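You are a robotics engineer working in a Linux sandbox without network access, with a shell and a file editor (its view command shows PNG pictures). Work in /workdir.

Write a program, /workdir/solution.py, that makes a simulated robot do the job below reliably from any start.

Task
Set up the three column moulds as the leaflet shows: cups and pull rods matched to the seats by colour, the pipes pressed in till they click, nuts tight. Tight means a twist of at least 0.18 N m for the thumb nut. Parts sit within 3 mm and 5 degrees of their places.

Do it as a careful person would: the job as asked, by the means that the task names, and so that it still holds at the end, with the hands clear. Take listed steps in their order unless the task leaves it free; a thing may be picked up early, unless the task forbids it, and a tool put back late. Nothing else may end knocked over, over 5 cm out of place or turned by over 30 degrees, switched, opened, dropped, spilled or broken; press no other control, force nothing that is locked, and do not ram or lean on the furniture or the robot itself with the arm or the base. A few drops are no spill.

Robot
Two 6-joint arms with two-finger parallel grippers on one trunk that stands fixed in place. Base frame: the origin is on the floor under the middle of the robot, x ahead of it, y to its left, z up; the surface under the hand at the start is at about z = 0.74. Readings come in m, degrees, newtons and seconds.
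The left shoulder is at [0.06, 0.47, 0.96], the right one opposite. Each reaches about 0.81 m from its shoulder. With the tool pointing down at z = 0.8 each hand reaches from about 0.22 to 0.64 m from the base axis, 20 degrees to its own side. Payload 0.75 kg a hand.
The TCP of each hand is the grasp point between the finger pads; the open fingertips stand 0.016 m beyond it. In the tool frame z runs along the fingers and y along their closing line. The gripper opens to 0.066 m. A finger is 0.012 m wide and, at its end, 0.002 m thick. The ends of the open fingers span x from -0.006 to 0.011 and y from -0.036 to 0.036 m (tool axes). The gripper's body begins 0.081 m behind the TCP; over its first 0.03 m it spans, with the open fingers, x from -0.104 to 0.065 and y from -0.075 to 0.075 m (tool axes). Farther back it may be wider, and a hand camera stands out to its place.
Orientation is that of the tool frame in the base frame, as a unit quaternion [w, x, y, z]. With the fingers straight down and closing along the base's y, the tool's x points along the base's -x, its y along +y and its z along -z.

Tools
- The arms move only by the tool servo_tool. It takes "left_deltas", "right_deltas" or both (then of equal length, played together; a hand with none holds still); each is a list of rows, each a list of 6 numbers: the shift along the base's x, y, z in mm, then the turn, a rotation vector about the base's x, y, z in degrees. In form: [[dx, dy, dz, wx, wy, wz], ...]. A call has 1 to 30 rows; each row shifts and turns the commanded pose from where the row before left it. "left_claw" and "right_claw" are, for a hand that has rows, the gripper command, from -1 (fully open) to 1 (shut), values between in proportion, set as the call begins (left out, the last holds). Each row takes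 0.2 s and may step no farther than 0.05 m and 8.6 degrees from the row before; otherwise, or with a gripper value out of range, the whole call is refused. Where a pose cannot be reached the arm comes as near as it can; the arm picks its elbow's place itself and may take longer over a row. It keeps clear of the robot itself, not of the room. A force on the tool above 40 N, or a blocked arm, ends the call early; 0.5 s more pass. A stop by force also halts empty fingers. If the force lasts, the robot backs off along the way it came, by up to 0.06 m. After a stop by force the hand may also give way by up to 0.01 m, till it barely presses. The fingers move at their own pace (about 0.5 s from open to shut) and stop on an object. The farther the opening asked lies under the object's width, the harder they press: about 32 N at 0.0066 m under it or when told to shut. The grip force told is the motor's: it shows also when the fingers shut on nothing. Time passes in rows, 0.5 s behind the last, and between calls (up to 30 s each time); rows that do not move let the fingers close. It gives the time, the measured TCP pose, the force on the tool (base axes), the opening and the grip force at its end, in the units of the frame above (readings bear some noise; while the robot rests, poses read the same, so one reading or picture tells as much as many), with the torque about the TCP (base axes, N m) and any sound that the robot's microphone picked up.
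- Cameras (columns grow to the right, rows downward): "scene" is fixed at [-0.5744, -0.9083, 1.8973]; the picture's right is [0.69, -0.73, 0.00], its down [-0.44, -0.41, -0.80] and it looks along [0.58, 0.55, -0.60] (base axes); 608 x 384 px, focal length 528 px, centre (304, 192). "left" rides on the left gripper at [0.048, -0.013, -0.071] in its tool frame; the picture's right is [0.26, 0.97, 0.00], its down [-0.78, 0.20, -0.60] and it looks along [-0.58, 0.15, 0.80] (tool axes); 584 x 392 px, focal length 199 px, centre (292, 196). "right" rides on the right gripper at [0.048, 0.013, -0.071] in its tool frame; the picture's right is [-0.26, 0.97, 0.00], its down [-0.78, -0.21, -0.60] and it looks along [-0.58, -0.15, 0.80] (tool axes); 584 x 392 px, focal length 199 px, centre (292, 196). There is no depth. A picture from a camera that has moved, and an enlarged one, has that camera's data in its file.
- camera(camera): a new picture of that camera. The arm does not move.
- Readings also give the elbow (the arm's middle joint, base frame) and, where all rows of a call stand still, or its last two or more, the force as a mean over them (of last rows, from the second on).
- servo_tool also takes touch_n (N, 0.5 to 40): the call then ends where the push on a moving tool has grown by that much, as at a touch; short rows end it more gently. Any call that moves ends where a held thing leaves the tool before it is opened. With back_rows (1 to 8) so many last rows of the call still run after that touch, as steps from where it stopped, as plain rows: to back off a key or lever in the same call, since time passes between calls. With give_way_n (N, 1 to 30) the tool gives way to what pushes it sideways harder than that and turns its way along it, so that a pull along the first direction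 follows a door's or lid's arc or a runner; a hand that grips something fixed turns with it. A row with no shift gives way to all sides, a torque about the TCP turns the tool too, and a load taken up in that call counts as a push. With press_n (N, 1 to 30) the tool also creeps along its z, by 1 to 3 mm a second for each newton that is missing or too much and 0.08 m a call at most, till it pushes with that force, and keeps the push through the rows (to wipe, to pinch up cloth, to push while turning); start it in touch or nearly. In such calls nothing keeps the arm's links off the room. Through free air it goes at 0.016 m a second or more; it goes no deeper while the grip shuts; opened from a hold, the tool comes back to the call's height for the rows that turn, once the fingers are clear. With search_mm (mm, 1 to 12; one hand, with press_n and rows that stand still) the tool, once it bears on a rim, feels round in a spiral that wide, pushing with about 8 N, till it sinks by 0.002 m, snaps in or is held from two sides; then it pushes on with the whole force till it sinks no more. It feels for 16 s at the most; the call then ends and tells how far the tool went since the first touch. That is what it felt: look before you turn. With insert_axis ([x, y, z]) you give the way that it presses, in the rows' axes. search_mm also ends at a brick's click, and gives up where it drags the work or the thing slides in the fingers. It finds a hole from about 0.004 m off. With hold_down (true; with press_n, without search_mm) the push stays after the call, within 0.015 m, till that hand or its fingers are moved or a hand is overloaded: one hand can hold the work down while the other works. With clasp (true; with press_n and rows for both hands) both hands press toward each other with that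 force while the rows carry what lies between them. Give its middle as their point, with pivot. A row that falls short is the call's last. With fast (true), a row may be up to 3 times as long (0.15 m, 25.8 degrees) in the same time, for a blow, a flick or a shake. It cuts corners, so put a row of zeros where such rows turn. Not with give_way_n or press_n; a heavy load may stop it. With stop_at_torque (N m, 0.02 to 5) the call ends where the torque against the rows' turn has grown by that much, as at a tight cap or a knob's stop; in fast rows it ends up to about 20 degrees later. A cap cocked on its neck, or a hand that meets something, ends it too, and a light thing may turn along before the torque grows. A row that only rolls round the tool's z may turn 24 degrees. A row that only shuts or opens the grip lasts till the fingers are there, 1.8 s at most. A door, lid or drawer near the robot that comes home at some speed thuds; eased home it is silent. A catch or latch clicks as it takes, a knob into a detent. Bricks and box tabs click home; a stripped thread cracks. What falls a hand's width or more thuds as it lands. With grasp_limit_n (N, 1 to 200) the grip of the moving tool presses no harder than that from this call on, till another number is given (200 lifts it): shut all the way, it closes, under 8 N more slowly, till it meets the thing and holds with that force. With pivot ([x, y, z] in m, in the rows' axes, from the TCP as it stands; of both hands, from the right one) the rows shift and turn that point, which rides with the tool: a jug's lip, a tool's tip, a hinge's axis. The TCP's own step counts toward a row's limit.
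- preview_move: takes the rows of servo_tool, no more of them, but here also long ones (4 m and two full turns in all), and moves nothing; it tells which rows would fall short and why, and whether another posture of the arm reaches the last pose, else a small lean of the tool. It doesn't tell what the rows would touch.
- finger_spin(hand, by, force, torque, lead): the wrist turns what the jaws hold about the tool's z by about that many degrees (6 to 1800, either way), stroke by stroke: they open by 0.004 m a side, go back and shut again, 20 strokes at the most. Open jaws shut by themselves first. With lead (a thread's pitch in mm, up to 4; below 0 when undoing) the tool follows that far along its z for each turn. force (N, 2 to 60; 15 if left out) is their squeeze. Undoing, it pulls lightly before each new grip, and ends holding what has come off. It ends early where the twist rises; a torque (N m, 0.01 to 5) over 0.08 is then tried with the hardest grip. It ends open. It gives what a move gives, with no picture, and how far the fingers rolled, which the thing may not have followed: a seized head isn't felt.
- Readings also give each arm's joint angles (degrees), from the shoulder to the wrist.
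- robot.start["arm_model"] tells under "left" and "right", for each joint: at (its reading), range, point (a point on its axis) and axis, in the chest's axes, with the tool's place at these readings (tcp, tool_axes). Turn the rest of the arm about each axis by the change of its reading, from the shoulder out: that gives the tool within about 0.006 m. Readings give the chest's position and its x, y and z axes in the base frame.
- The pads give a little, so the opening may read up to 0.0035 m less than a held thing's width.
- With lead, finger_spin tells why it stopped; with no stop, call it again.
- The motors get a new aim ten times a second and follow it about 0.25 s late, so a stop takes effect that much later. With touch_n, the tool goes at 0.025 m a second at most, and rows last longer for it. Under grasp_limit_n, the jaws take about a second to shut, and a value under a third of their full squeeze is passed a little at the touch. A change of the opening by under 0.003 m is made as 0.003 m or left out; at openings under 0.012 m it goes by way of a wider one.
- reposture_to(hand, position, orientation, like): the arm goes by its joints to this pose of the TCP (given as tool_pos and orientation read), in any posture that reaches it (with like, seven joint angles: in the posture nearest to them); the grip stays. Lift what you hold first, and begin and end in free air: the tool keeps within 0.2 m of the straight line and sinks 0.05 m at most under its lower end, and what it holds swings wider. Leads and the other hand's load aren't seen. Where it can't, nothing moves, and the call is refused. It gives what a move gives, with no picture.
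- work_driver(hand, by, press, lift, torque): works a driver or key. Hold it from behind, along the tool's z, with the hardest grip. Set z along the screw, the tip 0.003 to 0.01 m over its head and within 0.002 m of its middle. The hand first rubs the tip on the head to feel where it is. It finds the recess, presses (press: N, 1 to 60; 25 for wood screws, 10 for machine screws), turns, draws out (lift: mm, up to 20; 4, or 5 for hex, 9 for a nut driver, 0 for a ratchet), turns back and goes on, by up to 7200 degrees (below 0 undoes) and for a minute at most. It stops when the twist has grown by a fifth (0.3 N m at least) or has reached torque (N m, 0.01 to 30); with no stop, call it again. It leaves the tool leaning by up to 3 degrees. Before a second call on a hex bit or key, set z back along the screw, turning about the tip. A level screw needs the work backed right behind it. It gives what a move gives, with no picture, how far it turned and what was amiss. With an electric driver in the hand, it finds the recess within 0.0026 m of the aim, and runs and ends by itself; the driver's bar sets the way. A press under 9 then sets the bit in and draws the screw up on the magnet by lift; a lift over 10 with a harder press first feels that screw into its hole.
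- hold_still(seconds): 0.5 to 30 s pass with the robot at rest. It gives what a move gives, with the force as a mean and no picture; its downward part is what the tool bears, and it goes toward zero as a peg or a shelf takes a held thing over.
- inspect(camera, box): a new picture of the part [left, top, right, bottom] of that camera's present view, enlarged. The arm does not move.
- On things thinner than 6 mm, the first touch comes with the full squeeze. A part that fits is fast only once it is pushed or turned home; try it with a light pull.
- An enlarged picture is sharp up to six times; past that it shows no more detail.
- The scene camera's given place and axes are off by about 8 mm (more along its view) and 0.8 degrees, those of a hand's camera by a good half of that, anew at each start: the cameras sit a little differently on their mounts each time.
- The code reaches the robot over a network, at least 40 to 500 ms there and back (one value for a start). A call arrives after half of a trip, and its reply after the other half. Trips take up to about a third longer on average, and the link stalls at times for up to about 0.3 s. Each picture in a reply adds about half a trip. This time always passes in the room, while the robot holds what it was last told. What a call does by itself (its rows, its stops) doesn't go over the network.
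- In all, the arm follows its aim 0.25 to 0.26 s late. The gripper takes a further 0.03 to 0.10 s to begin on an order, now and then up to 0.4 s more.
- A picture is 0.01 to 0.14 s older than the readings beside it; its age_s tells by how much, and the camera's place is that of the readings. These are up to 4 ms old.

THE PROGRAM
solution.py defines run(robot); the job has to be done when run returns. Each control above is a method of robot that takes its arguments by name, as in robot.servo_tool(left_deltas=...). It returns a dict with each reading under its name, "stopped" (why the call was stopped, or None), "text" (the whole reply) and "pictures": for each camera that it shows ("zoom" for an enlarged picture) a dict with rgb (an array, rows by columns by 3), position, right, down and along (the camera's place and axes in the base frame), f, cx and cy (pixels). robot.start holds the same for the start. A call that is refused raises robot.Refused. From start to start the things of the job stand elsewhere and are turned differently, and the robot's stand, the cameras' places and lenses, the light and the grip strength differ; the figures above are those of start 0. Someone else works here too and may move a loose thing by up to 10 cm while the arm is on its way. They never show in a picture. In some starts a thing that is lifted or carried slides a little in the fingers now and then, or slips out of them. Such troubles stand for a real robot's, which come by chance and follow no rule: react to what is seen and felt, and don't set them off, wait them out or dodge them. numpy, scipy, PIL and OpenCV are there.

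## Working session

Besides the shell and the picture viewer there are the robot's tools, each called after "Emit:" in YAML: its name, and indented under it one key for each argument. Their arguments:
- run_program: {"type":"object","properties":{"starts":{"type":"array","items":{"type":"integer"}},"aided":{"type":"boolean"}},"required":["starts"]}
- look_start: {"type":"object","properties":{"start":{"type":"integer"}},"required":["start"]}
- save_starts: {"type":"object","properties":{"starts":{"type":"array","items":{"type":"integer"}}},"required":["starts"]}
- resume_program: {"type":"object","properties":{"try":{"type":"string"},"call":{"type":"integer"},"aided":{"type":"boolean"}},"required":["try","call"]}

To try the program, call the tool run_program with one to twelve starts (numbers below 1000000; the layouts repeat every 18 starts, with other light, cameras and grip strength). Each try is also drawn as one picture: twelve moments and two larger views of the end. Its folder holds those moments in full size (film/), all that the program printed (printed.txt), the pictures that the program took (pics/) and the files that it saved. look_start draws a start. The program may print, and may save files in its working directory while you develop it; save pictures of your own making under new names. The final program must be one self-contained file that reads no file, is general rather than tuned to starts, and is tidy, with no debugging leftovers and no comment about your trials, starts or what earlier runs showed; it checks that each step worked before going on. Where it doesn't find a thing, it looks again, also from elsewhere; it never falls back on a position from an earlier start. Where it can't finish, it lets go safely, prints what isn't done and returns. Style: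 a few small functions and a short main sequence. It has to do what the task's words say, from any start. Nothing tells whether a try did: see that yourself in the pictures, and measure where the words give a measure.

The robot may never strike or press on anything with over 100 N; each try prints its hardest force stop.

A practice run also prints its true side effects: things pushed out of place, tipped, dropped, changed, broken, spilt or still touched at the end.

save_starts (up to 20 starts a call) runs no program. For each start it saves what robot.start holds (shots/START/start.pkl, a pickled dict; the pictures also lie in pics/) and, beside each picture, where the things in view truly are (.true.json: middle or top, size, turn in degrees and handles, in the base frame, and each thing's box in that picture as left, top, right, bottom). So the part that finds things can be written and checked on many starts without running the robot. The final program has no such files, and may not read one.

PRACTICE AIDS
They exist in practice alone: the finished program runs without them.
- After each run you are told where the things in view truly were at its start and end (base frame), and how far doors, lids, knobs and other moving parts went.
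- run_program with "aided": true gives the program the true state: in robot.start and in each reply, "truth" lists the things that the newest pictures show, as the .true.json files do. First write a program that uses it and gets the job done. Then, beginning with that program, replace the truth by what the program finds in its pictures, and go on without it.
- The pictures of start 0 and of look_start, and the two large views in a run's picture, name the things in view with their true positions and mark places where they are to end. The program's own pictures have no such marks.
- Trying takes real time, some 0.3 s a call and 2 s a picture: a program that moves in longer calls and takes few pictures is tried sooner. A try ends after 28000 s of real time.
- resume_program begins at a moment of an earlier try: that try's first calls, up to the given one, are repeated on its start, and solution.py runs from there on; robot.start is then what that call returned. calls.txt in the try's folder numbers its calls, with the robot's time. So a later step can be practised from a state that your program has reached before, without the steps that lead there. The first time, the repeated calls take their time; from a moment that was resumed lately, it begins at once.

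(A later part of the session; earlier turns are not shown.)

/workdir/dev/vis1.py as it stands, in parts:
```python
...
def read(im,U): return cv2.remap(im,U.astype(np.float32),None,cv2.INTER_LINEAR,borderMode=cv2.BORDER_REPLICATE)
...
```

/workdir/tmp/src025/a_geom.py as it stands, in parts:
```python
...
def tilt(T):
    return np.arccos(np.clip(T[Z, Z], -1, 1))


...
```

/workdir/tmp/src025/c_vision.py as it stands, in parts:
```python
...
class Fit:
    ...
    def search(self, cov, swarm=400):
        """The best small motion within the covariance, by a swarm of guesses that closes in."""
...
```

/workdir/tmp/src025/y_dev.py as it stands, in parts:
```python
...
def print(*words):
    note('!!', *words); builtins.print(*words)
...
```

Emit:
run_program:
  starts: [39,40,45,47,50,51]
  aided: true

```text
start 39: the program ran to its end; ended at 296 s after 139 calls; force stops 2, the hardest at 54 N; side effects: none; picture: runs/026_start39/film.png
truly, at the start (base frame, m): column mould base middle [0.523, -0.119, 0.803], turned -84.0 degrees; pink base cup middle [0.35, -0.079, 0.756], turned 104.0 degrees; pink pull rod middle [0.55, -0.429, 0.833], turned 90.0 degrees; pouring collar middle [0.377, 0.127, 0.761], turned 86.0 degrees; yellow base cup middle [0.369, -0.156, 0.756], turned 90.0 degrees; yellow pull rod middle [0.33, -0.428, 0.833], turned 90.0 degrees; pouring collar middle [0.46, 0.101, 0.761], turned 64.0 degrees; blue base cup middle [0.369, 0.004, 0.756], turned 90.0 degrees; blue pull rod middle [0.44, -0.428, 0.833], turned 90.0 degrees; pouring collar middle [0.56, 0.114, 0.761], turned 86.0 degrees; wooden brace middle [0.44, -0.35, 0.749], turned 180.0 degrees; mould pipe middle [0.383, 0.209, 0.804], turned 86.0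 degrees; mould pipe middle [0.449, 0.221, 0.804], turned 86.0 degrees; mould pipe middle [0.566, 0.195, 0.804], turned 86.0 degrees; thumb nut middle [0.309, -0.244, 0.751], turned -68.0 degrees; thumb nut middle [0.393, -0.228, 0.753], turned 90.0 degrees
truly, at the end (base frame, m): column mould base middle [0.483, -0.045, 0.803], turned -92.0 degrees; pink base cup middle [0.35, -0.079, 0.756], turned 104.0 degrees; pink pull rod middle [0.485, -0.385, 0.757], turned 50.0 degrees; pouring collar middle [0.38, 0.154, 0.761], turned 90.0 degrees; yellow base cup middle [0.369, -0.156, 0.756], turned 90.0 degrees; yellow pull rod middle [0.33, -0.428, 0.833], turned 90.0 degrees; pouring collar middle [0.464, 0.14, 0.761], turned 67.0 degrees; blue base cup middle [0.369, 0.004, 0.756], turned 90.0 degrees; blue pull rod middle [0.44, -0.429, 0.833], turned 90.0 degrees; pouring collar middle [0.564, 0.153, 0.761], turned 90.0 degrees; wooden brace middle [0.444, -0.346, 0.764], turned -178.0 degrees; mould pipe middle [0.38, 0.236, 0.804], turned 91.0 degrees; mould pipe middle [0.445, 0.253, 0.804], turned 90.0 degrees; mould pipe middle [0.564, 0.236, 0.804], turned 90.0 degrees; thumb nut middle [0.288, -0.208, 0.753], turned -172.0 degrees; thumb nut middle [0.393, -0.228, 0.753], turned 90.0 degrees
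the right arm was stopped: stopped in row 18 (right hand): the force on the tool passed its limit at 53 N (the readings are from after the stop); the commanded pose is now the measured one
the right arm was stopped: stopped in row 3 (right hand): the force on the tool passed its limit at 54 N (the readings are from after the stop); the commanded pose is now the measured one
the base is not where it was

start 40: the program ran to its end; ended at 451 s after 218 calls; force stops 1, the hardest at 42 N; side effects: column nut0 is still touched; column base is still touched; picture: runs/026_start40/film.png
truly, at the start (base frame, m): column mould base middle [0.519, -0.059, 0.803], turned -99.0 degrees; pink base cup middle [0.359, -0.017, 0.756], turned -103.0 degrees; pink pull rod middle [0.599, -0.368, 0.833], turned 90.0 degrees; pouring collar middle [0.377, 0.185, 0.761], turned 87.0 degrees; yellow base cup middle [0.369, -0.106, 0.756], turned 90.0 degrees; yellow pull rod middle [0.379, -0.367, 0.833], turned 90.0 degrees; pouring collar middle [0.468, 0.18, 0.761], turned 87.0 degrees; blue base cup middle [0.369, 0.054, 0.756], turned 90.0 degrees; blue pull rod middle [0.489, -0.368, 0.833], turned 90.0 degrees; pouring collar middle [0.56, 0.175, 0.761], turned 87.0 degrees; wooden brace middle [0.49, -0.29, 0.749], turned 180.0 degrees; mould pipe middle [0.381, 0.266, 0.804], turned 87.0 degrees; mould pipe middle [0.498, 0.268, 0.804], turned -28.0 degrees; mould pipe middle [0.565, 0.257, 0.804], turned 87.0 degrees; thumb nut middle [0.294, -0.113, 0.749], turned 152.0 degrees; thumb nut middle [0.393, -0.178, 0.753], turned 90.0 degrees
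truly, at the end (base frame, m): column mould base middle [0.294, -0.191, 0.987], turned -71.0 degrees; pink base cup middle [0.36, -0.018, 0.756], turned -103.0 degrees; pink pull rod middle [0.602, -0.437, 0.833], turned 86.0 degrees; pouring collar middle [0.377, 0.185, 0.761], turned 87.0 degrees; yellow base cup middle [0.379, -0.11, 0.756], turned 92.0 degrees; yellow pull rod middle [0.383, -0.423, 0.833], turned 86.0 degrees; pouring collar middle [0.468, 0.18, 0.761], turned 87.0 degrees; blue base cup middle [0.369, 0.053, 0.756], turned 90.0 degrees; blue pull rod middle [0.492, -0.43, 0.833], turned 87.0 degrees; pouring collar middle [0.56, 0.175, 0.761], turned 87.0 degrees; wooden brace middle [0.492, -0.364, 0.749], turned 179.0 degrees; mould pipe middle [0.498, 0.268, 0.804], turned -28.0 degrees; mould pipe middle [0.565, 0.257, 0.804], turned 87.0 degrees; thumb nut middle [0.283, -0.15, 1.133], turned -175.0 degrees; thumb nut middle [0.4, -0.174, 0.753], turned 94.0 degrees; rod tray middle [0.496, -0.385, 0.745], turned -93.0 degrees
the base is not where it was
the left arm was stopped: stopped in row 20 (left hand): the force on the tool passed its limit at 42 N (the readings are from after the stop); the commanded pose is now the measured one
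Trouble: the nut cannot be put down in this grip
Trouble: the nut cannot be put down in this grip
Trouble: the nut cannot be put down in this grip
Trouble: the nut cannot be put down in this grip
Trouble: the nut cannot be put down in this grip
Trouble: the nut cannot be put down in this grip
Trouble: the nut cannot be put down in this grip
Trouble: the nut cannot be put down in this grip
Trouble: the nut cannot be put down in this grip

start 45: the program ran to its end; ended at 253 s after 121 calls; force stops 0; side effects: column brace is still touched; picture: runs/026_start45/film.png
truly, at the start (base frame, m): column mould base middle [0.525, -0.103, 0.803], turned -91.0 degrees; pink base cup middle [0.384, -0.083, 0.756], turned 23.0 degrees; pink pull rod middle [0.58, -0.427, 0.833], turned 87.0 degrees; pouring collar middle [0.379, 0.126, 0.761], turned 91.0 degrees; yellow base cup middle [0.369, -0.156, 0.756], turned 90.0 degrees; yellow pull rod middle [0.361, -0.418, 0.833], turned 87.0 degrees; pouring collar middle [0.471, 0.127, 0.761], turned 91.0 degrees; blue base cup middle [0.369, 0.004, 0.756], turned 90.0 degrees; blue pull rod middle [0.428, -0.417, 0.833], turned 8.0 degrees; pouring collar middle [0.563, 0.129, 0.761], turned 91.0 degrees; wooden brace middle [0.474, -0.344, 0.749], turned 177.0 degrees; mould pipe middle [0.377, 0.208, 0.804], turned 91.0 degrees; mould pipe middle [0.469, 0.209, 0.804], turned 91.0 degrees; mould pipe middle [0.561, 0.211, 0.804], turned 91.0 degrees; thumb nut middle [0.308, -0.213, 0.751], turned 84.0 degrees; thumb nut middle [0.393, -0.228, 0.753], turned 90.0 degrees
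truly, at the end (base frame, m): column mould base middle [0.522, -0.104, 0.803], turned -90.0 degrees; pink base cup middle [0.381, -0.076, 0.756], turned 23.0 degrees; pink pull rod middle [0.58, -0.427, 0.833], turned 87.0 degrees; pouring collar middle [0.379, 0.126, 0.761], turned 91.0 degrees; yellow base cup middle [0.366, -0.149, 0.756], turned 90.0 degrees; yellow pull rod middle [0.361, -0.418, 0.833], turned 87.0 degrees; pouring collar middle [0.471, 0.127, 0.761], turned 91.0 degrees; blue base cup middle [0.367, 0.01, 0.756], turned 90.0 degrees; blue pull rod middle [0.428, -0.417, 0.833], turned 8.0 degrees; pouring collar middle [0.563, 0.129, 0.761], turned 91.0 degrees; wooden brace middle [0.467, -0.344, 0.814], turned 177.0 degrees; mould pipe middle [0.377, 0.208, 0.804], turned 91.0 degrees; mould pipe middle [0.469, 0.209, 0.804], turned 91.0 degrees; mould pipe middle [0.561, 0.211, 0.804], turned 91.0 degrees; thumb nut middle [0.304, -0.21, 0.751], turned 94.0 degrees; thumb nut middle [0.387, -0.216, 0.753], turned 90.0 degrees
the brace cannot be put down in this grip
the brace cannot be put down in this grip
the brace is not where it was
 was

During handling of the above exception, another exception occurred:

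Traceback (most recent call last):
  File "solution.py", line 1656, in run
    try: _run(SPY)
         ~~~~^^^^^
  File "solution.py", line 1711, in _run
    try: bench.recover(1)
         ~~~~~~~~~~~~~^^^
  File "solution.py", line 1338, in recover
    self.empty(arm)
    ~~~~~~~~~~^^^^^
  File "solution.py", line 1333, in empty
    self.set_down(arm, homes + ([] if part is self.brace else self.stops(part, False) + self.stops(part, True)))
    ~~~~~~~~~~~~~^^^^^^^^^^^^^^^^^^^^^^^^^^^^^^^^^^^^^^^^^^^^^^^^^^^^^^^^^^^^^^^^^^^^^^^^^^^^^^^^^^^^^^^^^^^^^^^
  File "solution.py", line 1313, in set_down
    self.watch(arm, arm.held, place.pose()[:3, 3])
    ~~~~~~~~~~^^^^^^^^^^^^^^^^^^^^^^^^^^^^^^^^^^^^
  File "solution.py", line 1035, in watch
    fit = fits.pop(part)
KeyError: <<run_path>.Part object at 0x7f7a4d379f90>

start 47: the program ran to its end; ended at 352 s after 188 calls; force stops 0; side effects: column nut0 is still touched; picture: runs/026_start47/film.png
truly, at the start (base frame, m): column mould base middle [0.519, -0.118, 0.803], turned -95.0 degrees; pink base cup middle [0.388, -0.066, 0.756], turned -105.0 degrees; pink pull rod middle [0.561, -0.422, 0.833], turned 92.0 degrees; pouring collar middle [0.363, 0.115, 0.761], turned 92.0 degrees; yellow base cup middle [0.388, -0.141, 0.756], turned 174.0 degrees; yellow pull rod middle [0.341, -0.428, 0.833], turned 92.0 degrees; pouring collar middle [0.455, 0.117, 0.761], turned 92.0 degrees; blue base cup middle [0.369, 0.004, 0.756], turned 90.0 degrees; blue pull rod middle [0.464, -0.435, 0.833], turned -177.0 degrees; pouring collar middle [0.547, 0.12, 0.761], turned 92.0 degrees; wooden brace middle [0.449, -0.347, 0.749], turned -178.0 degrees; mould pipe middle [0.36, 0.197, 0.804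], turned 92.0 degrees; mould pipe middle [0.428, 0.215, 0.804], turned -145.0 degrees; mould pipe middle [0.544, 0.202, 0.804], turned 92.0 degrees; thumb nut middle [0.308, -0.197, 0.751], turned 82.0 degrees; thumb nut middle [0.393, -0.228, 0.753], turned 90.0 degrees
truly, at the end (base frame, m): column mould base middle [0.49, -0.11, 0.803], turned -100.0 degrees; pink base cup middle [0.382, -0.065, 0.756], turned -108.0 degrees; pink pull rod middle [0.557, -0.419, 0.833], turned 94.0 degrees; pouring collar middle [0.363, 0.115, 0.761], turned 92.0 degrees; yellow base cup middle [0.378, -0.14, 0.756], turned 172.0 degrees; yellow pull rod middle [0.341, -0.428, 0.833], turned 92.0 degrees; pouring collar middle [0.455, 0.117, 0.761], turned 92.0 degrees; blue base cup middle [0.367, 0.006, 0.756], turned 87.0 degrees; blue pull rod middle [0.464, -0.435, 0.833], turned -177.0 degrees; pouring collar middle [0.547, 0.12, 0.761], turned 92.0 degrees; wooden brace middle [0.449, -0.348, 0.749], turned 2.0 degrees; mould pipe middle [0.36, 0.197, 0.804], turned 92.0 degrees; mould pipe middle [0.428, 0.215, 0.804], turned -145.0 degrees; mould pipe middle [0.544, 0.202, 0.804], turned 92.0 degrees; thumb nut middle [0.483, -0.025, 1.128], turned -77.0 degrees; thumb nut middle [0.378, -0.227, 0.753], turned 87.0 degrees
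the base is not where it was
the nut cannot be put down in this grip
Trouble: the nut cannot be put down in this grip
Trouble: the nut cannot be put down in this grip
Trouble: the nut cannot be put down in this grip
Trouble: the nut cannot be put down in this grip
Trouble: the nut cannot be put down in this grip
Trouble: the nut cannot be put down in this grip
Trouble: the nut cannot be put down in this grip
Trouble: the nut cannot be put down in this grip
Trouble: the nut cannot be put down in this grip

start 50: the program ran to its end; ended at 413 s after 189 calls; force stops 0; side effects: column nut0 is still touched; picture: runs/026_start50/film.png
truly, at the start (base frame, m): column mould base middle [0.529, -0.111, 0.803], turned -92.0 degrees; pink base cup middle [0.382, -0.08, 0.756], turned 106.0 degrees; pink pull rod middle [0.612, -0.427, 0.833], turned 88.0 degrees; pouring collar middle [0.394, 0.131, 0.761], turned 92.0 degrees; yellow base cup middle [0.369, -0.156, 0.756], turned 90.0 degrees; yellow pull rod middle [0.392, -0.42, 0.833], turned 88.0 degrees; pouring collar middle [0.495, 0.136, 0.761], turned -150.0 degrees; blue base cup middle [0.369, 0.004, 0.756], turned 90.0 degrees; blue pull rod middle [0.474, -0.432, 0.833], turned 147.0 degrees; pouring collar middle [0.578, 0.139, 0.761], turned 92.0 degrees; wooden brace middle [0.505, -0.346, 0.749], turned 178.0 degrees; mould pipe middle [0.39, 0.213, 0.804], turned 92.0 degrees; mould pipe middle [0.482, 0.217, 0.804], turned 92.0 degrees; mould pipe middle [0.574, 0.221, 0.804], turned 92.0 degrees; thumb nut middle [0.295, -0.238, 0.749], turned 118.0 degrees; thumb nut middle [0.393, -0.228, 0.753], turned 90.0 degrees
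truly, at the end (base frame, m): column mould base middle [0.499, -0.12, 0.803], turned -87.0 degrees; pink base cup middle [0.382, -0.08, 0.756], turned 106.0 degrees; pink pull rod middle [0.612, -0.428, 0.833], turned 88.0 degrees; pouring collar middle [0.394, 0.131, 0.761], turned 92.0 degrees; yellow base cup middle [0.369, -0.156, 0.756], turned 90.0 degrees; yellow pull rod middle [0.393, -0.422, 0.833], turned 85.0 degrees; pouring collar middle [0.495, 0.136, 0.761], turned -150.0 degrees; blue base cup middle [0.369, 0.004, 0.756], turned 90.0 degrees; blue pull rod middle [0.475, -0.432, 0.833], turned 147.0 degrees; pouring collar middle [0.578, 0.139, 0.761], turned 92.0 degrees; wooden brace middle [0.51, -0.347, 0.749], turned -1.0 degrees; mould pipe middle [0.39, 0.213, 0.804], turned 92.0 degrees; mould pipe middle [0.482, 0.217, 0.804], turned 92.0 degrees; mould pipe middle [0.574, 0.221, 0.804], turned 92.0 degrees; thumb nut middle [0.495, 0.013, 0.909], turned -20.0 degrees; thumb nut middle [0.393, -0.228, 0.753], turned 90.0 degrees
Traceback (most recent call last):
  File "solution.py", line 1656, in run
    try: _run(SPY)
         ~~~~^^^^^
  File "solution.py", line 1708, in _run
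    try: trials(bench, place, n)
         ~~~~~~^^^^^^^^^^^^^^^^^
  File "solution.py", line 1700, in trials
    bench.lift(arm); bench.set_down(arm, [part.home] if part is bench.brace else bench.stops(part, False))
                     ~~~~~~~~~~~~~~^^^^^^^^^^^^^^^^^^^^^^^^^^^^^^^^^^^^^^^^^^^^^^^^^^^^^^^^^^^^^^^^^^^^^^^
  File "solution.py", line 1312, in set_down
    place = self.bring(arm, [Place(None, T) for T in poses])
  File "solution.py", line 1217, in bring
    cost, place = min(options, key=lambda option: option[0])
                  ~~~^^^^^^^^^^^^^^^^^^^^^^^^^^^^^^^^^^^^^^^
ValueError: min() iterable argument is empty

start 51: the program ran to its end; ended at 431 s after 150 calls; force stops 0; side effects: none; picture: runs/026_start51/film.png
truly, at the start (base frame, m): column mould base middle [0.501, -0.102, 0.803], turned -89.0 degrees; pink base cup middle [0.369, -0.076, 0.756], turned 90.0 degrees; pink pull rod middle [0.596, -0.423, 0.833], turned 91.0 degrees; pouring collar middle [0.392, 0.148, 0.761], turned 84.0 degrees; yellow base cup middle [0.369, -0.156, 0.756], turned 90.0 degrees; yellow pull rod middle [0.376, -0.426, 0.833], turned 91.0 degrees; pouring collar middle [0.482, 0.149, 0.761], turned 4.0 degrees; blue base cup middle [0.369, 0.004, 0.756], turned 90.0 degrees; blue pull rod middle [0.441, -0.432, 0.833], turned 136.0 degrees; pouring collar middle [0.576, 0.13, 0.761], turned 84.0 degrees; wooden brace middle [0.485, -0.346, 0.749], turned -179.0 degrees; mould pipe middle [0.4, 0.23, 0.804], turned 84.0 degrees; mould pipe middle [0.492, 0.221, 0.804], turned 84.0 degrees; mould pipe middle [0.584, 0.212, 0.804], turned 84.0 degrees; thumb nut middle [0.289, -0.223, 0.749], turned -163.0 degrees; thumb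 nut middle [0.393, -0.228, 0.753], turned 90.0 degrees
truly, at the end (base frame, m): column mould base middle [0.432, -0.057, 0.803], turned -116.0 degrees; pink base cup middle [0.317, -0.05, 0.756], turned 68.0 degrees; pink pull rod middle [0.596, -0.423, 0.833], turned 91.0 degrees; pouring collar middle [0.393, 0.155, 0.761], turned 84.0 degrees; yellow base cup middle [0.288, -0.125, 0.756], turned 69.0 degrees; yellow pull rod middle [0.376, -0.426, 0.833], turned 91.0 degrees; pouring collar middle [0.483, 0.156, 0.761], turned 3.0 degrees; blue base cup middle [0.347, 0.025, 0.756], turned 67.0 degrees; blue pull rod middle [0.441, -0.432, 0.833], turned 136.0 degrees; pouring collar middle [0.576, 0.135, 0.761], turned 84.0 degrees; wooden brace middle [0.485, -0.346, 0.749], turned -179.0 degrees; mould pipe middle [0.402, 0.237, 0.804], turned 84.0 degrees; mould pipe middle [0.494, 0.227, 0.804], turned 84.0 degrees; mould pipe middle [0.585, 0.217, 0.804], turned 84.0 degrees; thumb nut middle [-0.002, -0.163, 0.055], turned -154.0 degrees; thumb nut middle [0.283, -0.201, 0.753], turned 68.0 degrees
the base is not where it was
```

```bash
cd /workdir; for s in 39 40 45 47 50 51; do echo "-- $s"; grep -E "^RESULT|^!!" runs/026_start$s/log.txt | cut -c1-120 | head -20; done
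```

```text
-- 39
RESULT brace right plain -4.24 0.0 866.0 3
RESULT brace right rub_builtin -19.85 8.0 850.0 2
RESULT brace right plain -4.5 0.0 864.0 5
RESULT brace right plain -3.82 0.0 863.0 5
RESULT brace right plain -4.08 0.0 865.0 6
RESULT brace right plain -3.55 0.0 865.0 4
RESULT brace right rub_wrist -3.6 5.8 869.0 4
!! the right arm was stopped: stopped in row 18 (right hand): the force on the tool passed its limit at 53 N (the readin
!! the right arm was stopped: stopped in row 3 (right hand): the force on the tool passed its limit at 54 N (the reading
!! the base is not where it was
-- 40
RESULT brace right plain -2.74 0.0 869.0 1
RESULT brace right rub_wrist -5.76 11.6 866.0 2
RESULT brace right rub_arm -5.86 5.8 867.0 3
RESULT brace right rub_builtin -20.64 7.3 850.0 1
RESULT brace right plain -3.14 0.0 869.0 1
RESULT brace right rub_wrist 0.83 11.6 872.0 1
RESULT brace right rub_arm -6.46 5.9 864.0 3
RESULT nut left plain -3.13 0.0 873.0 1
RESULT nut left rub_wrist -5.79 11.6 870.0 0
RESULT nut left rub_arm -5.71 5.8 870.0 0
RESULT nut left plain -5.93 0.0 870.0 0
RESULT nut left rub_builtin -4.69 17.9 872.0 3
RESULT nut left rub_wrist -6.0 11.6 870.0 0
!! the base is not where it was
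!! the left arm was stopped: stopped in row 20 (left hand): the force on the tool passed its limit at 42 N (the readings
!! Trouble: the nut cannot be put down in this grip
!! Trouble: the nut cannot be put down in this grip
!! Trouble: the nut cannot be put down in this grip
!! Trouble: the nut cannot be put down in this grip
!! Trouble: the nut cannot be put down in this grip
-- 45
RESULT brace right plain -2.55 0.0 869.0 0
RESULT brace right rub_builtin -20.5 7.9 850.0 2
RESULT brace right rub_wrist -4.03 11.6 866.0 1
RESULT brace right rub_arm -5.26 6.0 867.0 2
RESULT brace right plain -6.3 0.0 866.0 1
RESULT brace right rub_builtin -19.55 7.7 850.0 1
RESULT brace right rub_wrist 1.07 11.6 872.0 1
!! the brace cannot be put down in this grip
!! the brace cannot be put down in this grip
!! the brace is not where it was
!!  was
-- 47
RESULT brace right rub_arm -4.18 5.9 866.0 1
RESULT brace right plain -3.76 0.0 864.0 3
RESULT brace right plain -5.06 0.0 863.0 5
RESULT brace right plain -3.72 0.0 868.0 0
RESULT brace right rub_builtin -13.09 2.9 861.0 5
RESULT brace right plain -3.01 0.0 869.0 1
RESULT brace right plain -3.74 0.0 868.0 0
RESULT nut right plain -3.98 0.0 872.0 1
RESULT nut right rub_arm -6.31 5.8 870.0 0
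RESULT nut right rub_builtin -7.44 17.2 870.0 0
RESULT nut right plain -3.51 0.0 872.0 1
!! the base is not where it was
!! the nut cannot be put down in this grip
!! Trouble: the nut cannot be put down in this grip
!! Trouble: the nut cannot be put down in this grip
!! Trouble: the nut cannot be put down in this grip
!! Trouble: the nut cannot be put down in this grip
!! Trouble: the nut cannot be put down in this grip
!! Trouble: the nut cannot be put down in this grip
!! Trouble: the nut cannot be put down in this grip
-- 50
RESULT brace right rub_arm -4.08 6.0 865.0 2
RESULT brace right plain -3.06 0.0 867.0 4
RESULT brace right plain -2.58 0.0 866.0 4
RESULT brace right plain -2.8 0.0 867.0 3
RESULT brace right plain -3.25 0.0 866.0 2
RESULT brace right plain -2.0 0.0 869.0 2
RESULT brace right plain -3.7 0.0 867.0 1
RESULT nut right rub_arm -3.84 11.8 870.0 0
RESULT nut right plain -2.39 0.0 872.0 0
RESULT nut right rub_builtin 0.87 17.5 876.0 3
RESULT nut right rub_wrist 1.3 11.7 876.0 4
RESULT nut right rub_arm -4.81 5.9 870.0 0
RESULT nut right rub_builtin -5.0 4.0 870.0 0
RESULT nut right plain -3.61 0.0 871.0 1
!! Traceback (most recent call last):
-- 51
RESULT brace right plain -8.07 0.0 866.0 2
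RESULT brace right rub_builtin -20.51 8.9 850.0 1
RESULT brace right rub_wrist -4.83 6.1 864.0 2
RESULT brace right plain -5.48 0.0 867.0 1
RESULT brace right rub_arm 1.16 12.2 872.0 1
RESULT brace right plain -2.52 0.0 870.0 1
RESULT brace right rub_builtin -18.39 8.7 850.0 1
!! the base is not where it was
```

```bash
cd /workdir; W=420 ./lg 026_start39 | awk '/fetch brace/,0' | grep -v "look #" | sed -n 12,75p
```

```text
 #32 t61 R7} [530.7 -167.7 890. ] F [2.4, 1.6, -1.9] o 57.5 
 #33 t63 R7} [530.3 -168.1 889.5] F [7.7, 4.5, -1.7] o 57.5 
 #34 t64 R3} [530.3 -168.2 889.7] F [7.0, 4.9, -2.2] o 57.5 
 #35 t66 R4} [530. -168.5 888.4] F [11.6, 7.9, -1.6] o 57.5 
 #36 t68 R7} [528.3 -167.7 889.5] F [6.4, 4.7, -2.3] o 57.5 
 #37 t70 R6} [528.4 -167.8 889.8] F [4.9, 3.6, -2.2] o 57.5 
 #38 t71 R6} [529.8 -168.1 890.1] F [9.1, 6.3, -0.7] o 57.5 
lined up brace [-0.4 -1.7 -0.2 0.3 -0.2 0.6] [-1.6 -0. ]
 ~ brace tilt 0.4 true [523. -119. 873.] 97.0 1 err [-1.3 -0.6 -2.8]
 #39 t74 R10} [530.5 -168.2 881.5] F [-0.7, 0.7, 2.2] o 57.5 
lowered brace 14.0 [-0.9 0.2 17.8]
 ~ brace tilt 0.6 true [524. -119. 866.] 97.0 3 err [-1. -0.6 -1.3]
 ~ base tilt 0.0 true [523. -119. 803.] -84.0 0 err [0. 0. 0.]
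RESULT brace right plain -4.24 0.0 866.0 3
 #40 t76 R9} [529.4 -169.1 886.6] F [0.1, 0.5, -5.2] o 57.5 
 #41 t79 R10} [530.9 -168.5 891.8] F [-5.2, -3.6, 0.2] o 57.5 
 #44 t82 R9} [531.5 -167.5 893.3] F [-3.1, -3.0, -0.4] o 57.5 
 #45 t84 R6} [531.4 -167.3 893.3] F [-9.4, -6.6, -1.7] o 57.5 
 #46 t86 R5} [531.7 -167. 892.9] F [-9.3, -7.0, -2.0] o 57.5 
 #47 t87 R5} [531.7 -167. 893.2] F [-5.9, -4.6, -1.5] o 57.5 
 #48 t89 R5} [530.3 -165.8 893.4] F [-9.0, -6.6, -1.5] o 57.5 
 #49 t90 R5} [530.5 -165.6 893.8] F [-10.4, -6.6, -1.9] o 57.5 
 #50 t92 R6} [532.6 -164.6 893.8] F [4.4, 2.4, 0.1] o 57.5 
lined up brace [-2.6 2.5 0.7 0.1 0.6 -0.3] [0.9 1. ]
 ~ brace tilt 0.6 true [527. -116. 877.] 96.0 1 err [-1.2 -0.1 0.3]
 #51 t95 R10} [533.3 -164.2 889.3] F [5.0, 3.8, 10.2] o 57.5 
lowered brace 14.0 [3.1 3.5 23. ]
 ~ brace tilt 1.4 true [528. -116. 872.] 96.0 1 err [-1.1 -0.7 -0.5]
 ~ base tilt 0.0 true [523. -119. 803.] -84.0 0 err [0. 0. 0.]
 #52 t103 R2, 'press_n': 8, 'search_mm': 4, 'insert_axis': [0, 0, -1]} [529.9 -169.4 867.7] F [1.98, 1.83, 8.06] o 57.5 {'stopped': 'stopped in row 2 (right hand): it sank and bears again, or is held from two sides; the commanded pose is now the measured one', 'the right tool went since the first touch': [-0.0029, -0.0049, -0.0223], 'stopped in row 2 (right hand)': 'it sank and bears again, or is held from two sides;
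 text 
 ~ brace tilt 3.5 true [525. -120. 850.] 96.0 2 err [-1.1 0.1 -1.6]
 ~ base tilt 0.0 true [523. -119. 803.] -84.0 0 err [0. 0. 0.]
RESULT brace right rub_builtin -19.85 8.0 850.0 2
 #53 t106 R13} [527.8 -168.2 886.3] F [0.9, 2.2, -5.6] o 57.5 
 #54 t109 R10} [530. -166.2 892.8] F [-8.9, -5.8, -2.0] o 57.5 
 #57 t112 R11} [529.4 -169.2 889.1] F [11.7, 8.7, -2.2] o 57.5 
 #58 t114 R7} [529.3 -169.4 891.4] F [7.7, 7.3, -2.3] o 57.5 
 #59 t116 R7} [529.3 -169.5 891.7] F [5.8, 5.3, -3.8] o 57.5 
 #60 t118 R6} [528. -170.4 891.8] F [-2.0, 2.1, -5.2] o 57.5 
 #61 t120 R7} [528.7 -170. 892.2] F [4.8, 5.5, -2.0] o 57.5 
 #62 t122 R6} [529.5 -169.6 892.7] F [5.1, 6.0, -2.9] o 57.5 
 #63 t124 R6} [530.3 -169.7 893. ] F [3.6, 5.7, -2.9] o 57.5 
lined up brace [-0.3 -0.3 -0.4 0.8 -0.6 1.1] [0.3 -1.1]
 ~ brace tilt 1.1 true [524. -119. 870.] 97.0 7 err [-0.6 0.4 -5.6]
 #64 t126 R10} [531.1 -170.8 884.7] F [-0.4, 1.3, 1.9] o 57.5 
lowered brace 14.0 [0.5 -0.9 17.5]
 ~ brace tilt 1.4 true [525. -120. 864.] 97.0 5 err [-0.4 0.5 -3. ]
 ~ base tilt 0.0 true [522. -120. 803.] -83.0 0 err [0. 0. 0.]
RESULT brace right plain -4.5 0.0 864.0 5
 #65 t129 R9} [529.7 -171.1 890.6] F [-0.3, 3.3, -5.8] o 57.5 
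 #66 t131 R10} [529.7 -170.4 895.2] F [-4.6, -1.1, 0.9] o 57.5 
 #69 t135 R11} [530.4 -174.2 888.5] F [9.3, 7.4, -3.8] o 57.5 
 #70 t137 R7} [530.5 -174.4 889.7] F [9.5, 7.0, -2.6] o 57.5 
 #71 t139 R7} [530.7 -174.5 890.2] F [9.0, 7.0, -2.1] o 57.5 
 #72 t141 R7} [530.3 -174.6 890.2] F [11.1, 7.2, -2.4] o 57.5 
 #73 t142 R6} [530.2 -174.7 890.5] F [11.1, 6.5, -1.9] o 57.5 
 #74 t144 R6} [529.7 -175.1 891.2] F [6.7, 4.1, -1.9] o 57.5 
 #75 t146 R7} [529.6 -175.1 891.4] F [10.1, 6.0, -2.1] o 57.5 
lined up brace [-0.8 1. 2.2 -0.8 1.2 -0.8] [0.3 2.1]
 ~ brace tilt 1.4 true [523. -121. 873.] 96.0 5 err [-2. -1.2 -5.2]
 #76 t149 R10} [529.8 -175. 880.8] F [-0.4, 0.3, 1.8] o 57.5 
lowered brace 14.0 [1. 1.1 18.2]
 ~ brace tilt 1.5 true [523. -121. 863.] 96.0 5 err [-2. -1.4 -4.7]
```

```bash
cd /workdir; W=260 ./lg 026_start39 | awk '/RESULT brace right rub_wrist/,0' | head -24; echo ------; W=260 ./lg 026_start51 | tac | awk '{print} /RESULT/{exit}' | tac | head -24; echo -----;  W=260 ./lg 026_start47 | tac | awk '{print} /RESULT/{n++} n==3{exit}' | tac | head -50
```

```text
RESULT brace right rub_wrist -3.6 5.8 869.0 4
 #109 t216 R9} [525.4 -190.1 878.8] F [0.1, 0.9, -5.0] o 57.5 
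 #110 t217 R5} [524.7 -188.9 912.6] F [-1.4, -0.3, -5.5] o 57.5 
 #111 t222 R18} [520.7 -351.1 845.6] F [-6.4, -0.8, 2.1] o 57.5 {'stopped': 'stopped in row 18 (right hand): the force on the tool passed its limit at 53 N (the readings are from after the stop); the commanded pose is now the measured one', 'stops so far': '1,
!! the right arm was stopped: stopped in row 18 (right hand): the force on the tool passed its limit at 53 N (the readings are from after the stop); the commanded pose is now the measured one
 #112 t223 R5} [518.6 -349.9 871.6] F [0.4, 0.0, -5.2] o 57.5 {'stops so far': '1, the hardest at 53 N'}
 #113 t225 R3} [522.5 -350.6 843.7] F [-10.4, -2.2, 1.3] o 57.5 {'stopped': 'stopped in row 3 (right hand): the force on the tool passed its limit at 54 N (the readings are from after the stop); the commanded pose is now the measured one', 'stops so far': '2, 
!! the right arm was stopped: stopped in row 3 (right hand): the force on the tool passed its limit at 54 N (the readings are from after the stop); the commanded pose is now the measured one
fetch nut 0.57 ('right', 0) 
 #114 t227 R6, c: -0.35} [397.6 -220.9 806.2] F [6.1, 2.2, -4.6] o 58.0 {'stops so far': '2, the hardest at 54 N'}
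 look #116 right bas:0.03/115(0.5) bra:0.28/338(8.8) cup:0.71/125(0.9) cup:0.67/42(0.6) rod:0.82/58(0.9)
!! the base is not where it was
 #117 t230 R5} [394.1 -222.4 838.8] F [-0.4, -1.9, -5.7] o 58.0 {'stops so far': '2, the hardest at 54 N'}
 #118 t232 R6} [501.5 -345.8 778.1] F [-11.7, -3.0, 0.9] o 57.5 {'stops so far': '2, the hardest at 54 N'}
 look #120 right left bra:0.85/373+409(10.6)
 #121 t235 R12} [505.6 -341.6 768.4] F [9.5, 3.5, 0.5] o 57.5 {'stops so far': '2, the hardest at 54 N'}
 #122 t238 R11} [506.4 -341.7 766. ] F [3.8, 2.8, 17.7] o 57.5 {'stops so far': '2, the hardest at 54 N'}
lowered brace -3.0 [5. 5.4 8.2]
 #123 t239 R3, c: -1.0} [503. -345.9 753.9] F [2.68, 1.83, 7.2] o 66.0 {'stops so far': '2, the hardest at 54 N'}
 #124 t242 R11} [506.6 -342.7 762. ] F [6.6, 1.0, -4.1] o 66.0 {'stops so far': '2, the hardest at 54 N'}
 #125 t245 R12} [504.3 -343.2 793.2] F [0.7, -0.8, -3.8] o 66.0 {'stops so far': '2, the hardest at 54 N'}
 look #127 right left bra:0.82/340+436(15.4)
released brace 0.82 [1.8 2.4 13.8 -3.8 4.8 1.7]
 ~ brace tilt 6.1 true [444. -346. 764.] -178.0 6 err [33.3 -79.6 1.5]
------
RESULT brace right rub_builtin -18.39 8.7 850.0 1
 #106 t255 R13} [499.7 -165.9 878. ] F [4.1, 1.9, -7.5] o 57.1 
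 #107 t256 R5} [496.7 -164.1 903.1] F [1.6, 2.7, -6.7] o 57.1 
 #108 t262 R20} [547.3 -350.9 798.8] F [3.1, 1.8, 2.9] o 57.1 
 look #110 right left bas:0.74/24+616(3.2) bra:0.92/357+447(9.8)
 #111 t266 R13} [545.8 -346.1 766.4] F [-13.0, -2.7, 0.5] o 57.1 
 #112 t269 R8} [547.6 -345.6 762.7] F [-12.8, -2.5, 4.9] o 57.1 
lowered brace -3.0 [-0.4 1.3 -0.9]
 #113 t271 R3, c: -1.0} [548. -345.2 762.6] F [-12.85, -1.86, 4.47] o 65.8 
 #114 t274 R12} [547.3 -345.4 790.5] F [1.8, 0.5, -4.5] o 66.1 
 look #116 right left bas:0.71/26+663(0.4) bra:0.89/328+476(1.5)
released brace 0.89 [-0.3 0.8 -0.4 0.1 0.2 0.2]
 ~ brace tilt 0.1 true [485. -346. 749.] -179.0 0 err [-1. 0.2 0.8]
fetch nut 0.47 ('right', 0) 
 #117 t278 R6, c: -0.35} [402.3 -236.1 813.3] F [8.2, 2.5, -3.1] o 44.8 
 look #119 right bas:0.02/238(0.1) nut:0.09/52(0.8) cup:0.01/75(0.1) bra:0.94/129(0.7) cup:0.03/15(0.1)
!! the base is not where it was
 #120 t282 R3, c: -0.9} [402.7 -238.3 814.9] F [1.78, -1.7, 2.03] o 62.4 
 #121 t286 R14} [396.6 -234.2 864. ] F [-0.8, -1.0, -3.8] o 63.0 
 #122 t288 R6, c: -1.0} [417.8 -100.1 1012.1] F [-7.0, -8.8, -3.9] o 66.1 
 look #123 right col:0.28/53(3.5) bra:0.96/253(0.5) col:0.64/77(5.7) rod:0.90/14(1.3) rod:0.81/44(2.2)
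closer base 0.54 [439.1 -59.7 802.9] (np.float64(0.54), array([439. , -59.6, 802.9]), 0)
found base 0.54 [438.9 -59.7 803.3] 0.04
closer yellow cup 0.4 [410.6 -124. 759. ] (np.float64(0.4), array([409.4, -125. , 759. ]), 180)
-----
RESULT nut right rub_arm -6.31 5.8 870.0 0
 #145 t267 R10} [514.6 17. 895.2] F [0.1, 0.2, -3.8] o 25.7 
 #146 t269 R9} [520.1 18.2 901.5] F [-9.1, -8.3, -0.3] o 25.7 
 look #148 right left bas:0.64/125+571(5.1) nut:0.86/142+63(0.3)
 #149 t272 R10} [515.7 18.4 899.8] F [9.9, 10.4, -1.2] o 25.7 
 #150 t274 R7} [512.7 17.8 897.7] F [3.3, 5.1, -2.8] o 25.7 
 #151 t276 R7} [514.4 18. 899.7] F [6.2, 7.9, -2.3] o 25.7 
 #152 t278 R6} [514.6 17.7 900. ] F [9.4, 10.0, -1.4] o 25.7 
 #153 t280 R5} [513. 18.1 899.6] F [4.4, 6.0, -1.5] o 25.7 
 #154 t281 R5} [513.1 18. 900. ] F [6.1, 7.4, -1.4] o 25.7 
 #155 t283 R5} [514.7 17.7 900.8] F [8.9, 7.8, -1.2] o 25.7 
lined up nut [-1.6 1.8 0.8 0.3 -0. -44.9] [0.6 1.6]
 ~ nut tilt 0.2 true [517. 21. 881.] -69.0 0 err [-0.1 -0.4 0.2]
 #156 t285 R10} [514.5 17.1 894.3] F [2.6, -0.3, 5.1] o 25.7 
lowered nut 4.0 [1.8 1.2 10.9]
 ~ nut tilt 0.7 true [517. 21. 875.] -70.0 1 err [-0. 0.1 0.6]
 ~ base tilt 0.0 true [507. -117. 803.] -92.0 0 err [0. 0. 0.]
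 #157 t303 R2, 'press_n': 8, 'search_mm': 4, 'insert_axis': [0, 0, -1]} [511.7 16.9 887.8] F [-2.45, 2.11, 9.26] o 26.1 {'the right tool went since the first touch': [-0.0032, -0.0001, -0.0061]}
 text , 0.0, 64.4, -3.9, 31.7, 12.8] | right_elbow: [0.229, -0.2839, 1.1349] | right joints allow a turn about the tool's z of: [160.0, -190.0] | the right tool went since the first touch: [-0.0032, -0.0001, -0.0061] | chest position: [-0.0001, -0.0, 0.96] | c
 ~ nut tilt 3.0 true [513. 21. 870.] -72.0 0 err [19.6 -3.4 0.9]
 ~ base tilt 0.0 true [486. -114. 804.] -100.0 0 err [0. 0. 0.]
RESULT nut right rub_builtin -7.44 17.2 870.0 0
 #158 t305 R10} [510.7 14.3 888. ] F [0.1, 7.0, 0.7] o 25.7 
 #159 t308 R9} [510. 12.1 887.9] F [-2.5, 4.1, 1.4] o 25.7 
 #160 t310 R9} [511. 11.8 888.1] F [-12.0, -5.0, 9.4] o 25.7 
 look #164 right left bas:0.63/131+519(22.8) nut:0.91/128+59(1.4)
 #165 t314 R11} [509.7 8.9 887.8] F [0.1, 4.9, -0.1] o 25.7 
 #166 t316 R8} [509.2 7.4 887.8] F [3.1, 7.0, -2.2] o 25.7 
 #167 t319 R9} [509.3 5.7 887.8] F [2.0, 6.1, -2.9] o 25.7 
 #168 t321 R9} [511.3 4.7 888.8] F [7.1, 11.4, -3.2] o 25.7 
 #169 t323 R9} [510.4 4.4 889.4] F [0.22, 2.07, -6.61] o 25.7 
 #170 t326 R9} [512.2 3.7 890.9] F [2.42, 3.04, -6.92] o 25.7 
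 #171 t328 R9} [513.9 4.3 893. ] F [9.2, 9.54, -6.14] o 25.7 
lined up nut [6.5 5.7 -5.3 0. -0.6 -45.7] [-1.1 -0.4]
 ~ nut tilt 0.6 true [516. 7. 875.] -78.0 1 err [-2.1 5.9 -2.7]
 #172 t331 R9} [512.2 6.3 890.3] F [-3.9, -4.9, -1.8] o 25.7 
lowered nut 4.0 [2.8 -5.4 8.5]
 ~ nut tilt 0.4 true [515. 9. 872.] -78.0 1 err [-0.4 4.9 -2. ]
 ~ base tilt 0.2 true [486. -125. 805.] -101.0 0 err [0. 0. 0.]
RESULT nut right plain -3.51 0.0 872.0 1
 #173 t333 R9} [510.5 5.8 892.4] F [0.2, 1.4, -10.0] o 25.7 
 #174 t335 R9} [511.7 5.3 893.8] F [6.6, 6.8, -8.2] o 25.7 
 look #178 right left bas:0.24/157+595(5.6) nut:0.89/138+56(0.4)
!! the base is not where it was
 #179 t338 R5} [510.6 5.4 920.1] F [-0.4, 0.2, -11.0] o 26.1 
!! the nut cannot be put down in this grip
== withdraw None call 179 t 338 cpu 31
 #180 t340 R5} [514.1 8.3 973.5] F [-0.2, 0.5, -4.9] o 26.1 
!! Trouble: the nut cannot be put down in this grip
 #181 t342 R5} [514.5 8.7 1017. ] F [-9.7, -10.0, -4.2] o 26.1 
```

```bash
cd /workdir; grep -h "^lowered nut" runs/025_start*/log.txt | sed -E 's/[][]//g' | awk '$3==2{print $6}' | sort -n | tr '\n' ' '; echo; grep -h "^lowered nut" runs/025_start*/log.txt | awk '{print $3}' | sort | uniq -c; grep -h -A0 "^down nut" runs/025_start*/log.txt | cut -c1-70
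```

```text
5.6 5.7 5.7 5.8 5.9 5.9 6. 6. 6. 6.1 6.3 6.3 6.4 6.4 6.4 6.6 6.6 6.6 6.6 7.8 8.6 9.3 10.7 10.7 11.3 11.3 11.4 11.5 11.6 11.7 11.8 11.8 11.9 12.2 12.4 12.4 12.5 12.6 12.6 12.6 12.6 12.6 12.7 12.8 12.8 12.8 13.2 14.4 16.3 
      7 -3.0
     49 2.0
down nut [ -0.2  -0.4   6.4   0.1   0.3 -89.9]
--
down nut [ 0.3  0.1  5.9  0.4  0.3 -0.4]
--
down nut [  0.4   0.1   8.6  -0.    0.3 -90.4]
--
down nut [-0.1  0.1  6.  -0.  -0.3 89.9]
--
down nut [  0.1   0.    6.1  -0.2  -0.4 135. ]
--
down nut [-0.3 -0.2  6.4 -0.  -0.2 -0.6]
--
down nut [  -0.4   -0.3    6.1   -0.1    0.3 -179.2]
--
down nut [  0.4   0.3   6.2   0.   -0.1 135.1]
--
down nut [ -0.8  -0.1   5.8  -0.2  -0.1 -45.7]
--
down nut [-0.2  0.3  6.1  0.1 -0.6 90.2]
--
down nut [ 0.2  0.   5.9 -0.  -0.1 44.7]
--
down nut [ 0.2  0.   6.1  0.5  0.8 90.3]
--
down nut [ 0.1 -0.1  6.2  0.2  0.3 -0.1]
--
down nut [  0.    0.2   6.2  -0.1  -0.2 135. ]
--
down nut [ -0.    0.    5.8   0.6  -0.2 135.3]
--
down nut [ 0.1  0.7  9.2  0.1 -0.4 89.9]
--
down nut [-0.2  0.   6.2  0.1 -0.2 45.1]
--
down nut [ 0.8  0.5  5.7  0.3 -0.5 44.6]
--
down nut [  0.4  -0.1   6.3   0.1  -0.4 134.9]
--
down nut [  0.3   0.1   5.7   0.4   0.2 -90.6]
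--
down nut [ 0.4  0.3  6.2  0.  -0.2 89.8]
--
down nut [-0.  -0.1  6.1  0.1 -0.1 45. ]
```

```bash
cd /workdir; cat > tmp/rb.py <<'EOF'
import re,glob,sys,numpy as np
np.set_printoptions(precision=1,suppress=True)
out=[]
for d in sorted(glob.glob(f'/workdir/runs/{sys.argv[1]}_start*')):
    L=open(d+'/log.txt').read().split('\n');B=[];P=[];R=[]
    for l in L:
        if l.startswith('lowered'): B=[];P=[];R=[];low=l
        m=re.search(r'~ (\w+) tilt.*true \[(.*?)\] (\S+) (\S+)',l)
        if m: (B if m[1]=='base' else P).append(np.array(m[2].split()+[m[3],m[4]],float))
        if 'rubbed' in l: R.append(l.split('rubbed')[1].strip())
        if l.startswith('RESULT') and 'plain' not in l: out.append((l.split()[1],l.split()[3],d[-2:],l.split()[2][0],l.split()[4],'base',B[1]-B[0],'part',P[0][2:],P[1][2:],low.split('[')[1],R))
for o in sorted(out,key=lambda o:o[:2]): print(*o)
EOF
python3 tmp/rb.py 026 | cut -c1-230
```

```text
brace rub_arm 40 r -5.86 base [0. 0. 0. 0. 0.] part [870.  80.   1.] [867.  79.   3.]  1.2 -0.1 20.6] ['4 [-0.1 -1.4 16.1]']
brace rub_arm 40 r -6.46 base [0. 0. 0. 0. 0.] part [872.  80.   1.] [864.  81.   3.]  3.2  1.3 22.5] ['4 [-0.1  0.3 15.5]']
brace rub_arm 45 r -5.26 base [ 0. -1.  1.  0.  0.] part [870.  89.   1.] [867.  89.   2.]  0.8  0.2 20. ] ['4 [-1.6 -1.3 16.7]']
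brace rub_arm 47 r -4.18 base [-1.  0.  1.  0.  1.] part [872. -95.   0.] [866. -95.   1.]  1.4 -1.9 22.3] ['4 [-1.  -0.6 17.8]']
brace rub_arm 50 r -4.08 base [-1.  0.  1.  0.  0.] part [872.  88.   0.] [865.  88.   2.]  2.4 -1.3 22.6] ['4 [-2.4  1.4 17.9]']
brace rub_arm 51 r 1.16 base [0. 0. 0. 0. 0.] part [872.  90.   0.] [872.  90.   1.]  0.8  1.7 22.5] ['4 [-0.8  2.3 22.9]', '6.5 [-3.9  4.2 23.2]']
brace rub_builtin 39 r -19.85 base [0. 0. 0. 0. 0.] part [872.  96.   1.] [850.  96.   2.]  3.1  3.5 23. ] []
brace rub_builtin 40 r -20.64 base [0. 0. 0. 0. 0.] part [872.  80.   1.] [850.  80.   1.]  0.8  1.3 22.2] []
brace rub_builtin 45 r -20.5 base [ 0. -1.  0.  0.  0.] part [872.  89.   1.] [850.  89.   2.]  2.9 -1.5 21.4] []
brace rub_builtin 45 r -19.55 base [0. 0. 0. 0. 0.] part [872.  89.   0.] [850.  89.   1.]  3.7 -0.5 22.8] []
brace rub_builtin 47 r -13.09 base [0. 0. 0. 0. 0.] part [872. -94.   0.] [861. -93.   5.] -0.9  0.8 21.9] []
brace rub_builtin 51 r -20.51 base [0. 0. 0. 0. 0.] part [872.  91.   1.] [850.  91.   1.]  2.5  1.9 22.4] []
brace rub_builtin 51 r -18.39 base [0. 0. 0. 0. 0.] part [872.  90.   1.] [850.  90.   1.]  2.9 -0.2 22.7] []
brace rub_wrist 39 r -3.6 base [-2. -1.  1. -1.  0.] part [871.  97.   1.] [869.  97.   4.]  5.1  0.3 22.9] ['4 [ 0.9 -0.2 18.4]']
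brace rub_wrist 40 r -5.76 base [2. 1. 1. 0. 1.] part [872.  81.   1.] [866.  81.   2.]  3.8  1.  22.7] ['4 [-2.7  3.9 23.2]', '6.5 [-0.3 -0.1 16.2]']
brace rub_wrist 40 r 0.83 base [0. 0. 0. 0. 0.] part [872.  81.   1.] [872.  80.   1.]  4.6  3.6 22.7] ['4 [-0.3  5.1 23.7]', '6.5 [-1.2  4.  22.8]']
brace rub_wrist 45 r -4.03 base [-1.  1.  2.  0.  2.] part [872.  89.   1.] [866.  89.   1.]  2.7 -0.7 22.5] ['4 [-1.8 -0.3 20.5]', '6.5 [-4.1 -1.1 18. ]']
brace rub_wrist 45 r 1.07 base [0. 0. 0. 0. 0.] part [872.  89.   0.] [872.  89.   1.]  3.5  0.3 22.4] ['4 [ 2.3  3.2 23.4]', '6.5 [-2.2  6.2 23.1]']
brace rub_wrist 51 r -4.83 base [0. 1. 1. 0. 0.] part [868.  91.   2.] [864.  90.   2.]  1.7  1.4 21. ] ['4 [ 0.1  2.6 17.2]']
nut rub_arm 40 l -5.71 base [ 1.  0.  1. -1.  0.] part [ 875. -165.    0.] [ 870. -165.    0.]  1.5 -0.5 10.4] ['4 [1.7 0.1 6.3]']
nut rub_arm 47 r -6.31 base [-3.  0.  0.  1.  0.] part [874. -72.   2.] [870. -72.   0.] -0.1 -0.3 10.1] ['4 [-4.3  0.7  5.7]']
nut rub_arm 50 r -3.84 base [-7.  4.  0.  0.  0.] part [876. -23.   1.] [870. -22.   0.]  4.6  4.8 14.1] ['4 [ 1.7  3.1 14.4]', '6.5 [-6.5  5.9  8.2]']
nut rub_arm 50 r -4.81 base [-2.  2.  0. -1.  0.] part [875. -19.   0.] [870. -19.   0.]  1.5  2.8 12.2] ['4 [-0.9  2.8  7.2]']
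nut rub_builtin 40 l -4.69 base [24.  5.  0.  6.  2.] part [ 875. -164.    1.] [ 872. -163.    3.]  2.9  1.2 11.1] []
nut rub_builtin 47 r -7.44 base [-21.   3.   1.  -8.   0.] part [875. -70.   1.] [870. -72.   0.]  1.8  1.2 10.9] []
nut rub_builtin 50 r 0.87 base [0. 0. 0. 0. 0.] part [876. -22.   1.] [876. -24.   3.]  3.7  1.2 13.1] []
nut rub_builtin 50 r -5.0 base [-3.  1. -1. -1.  0.] part [875. -18.   1.] [870. -18.   0.]  1.5  2.8 11.8] []
nut rub_wrist 40 l -5.79 base [1. 0. 0. 0. 0.] part [ 876. -166.    1.] [ 870. -165.    0.]  2.9 -4.  11.9] ['4 [-1.1 -1.3 11.6]', '6.5 [ 0.  -0.2  6.2]']
nut rub_wrist 40 l -6.0 base [0. 0. 0. 1. 0.] part [ 876. -157.    2.] [ 870. -157.    0.]  2.  -0.5 11.9] ['4 [-1.4  2.9 11.6]', '6.5 [-0.6  3.2  6. ]']
nut rub_wrist 50 r 1.3 base [0. 0. 0. 0. 0.] part [876. -20.   2.] [876. -21.   4.]  1.5  2.9 13.1] ['4 [-2.7  6.3 13.3]', '6.5 [-1.2  3.9 13.3]']
```

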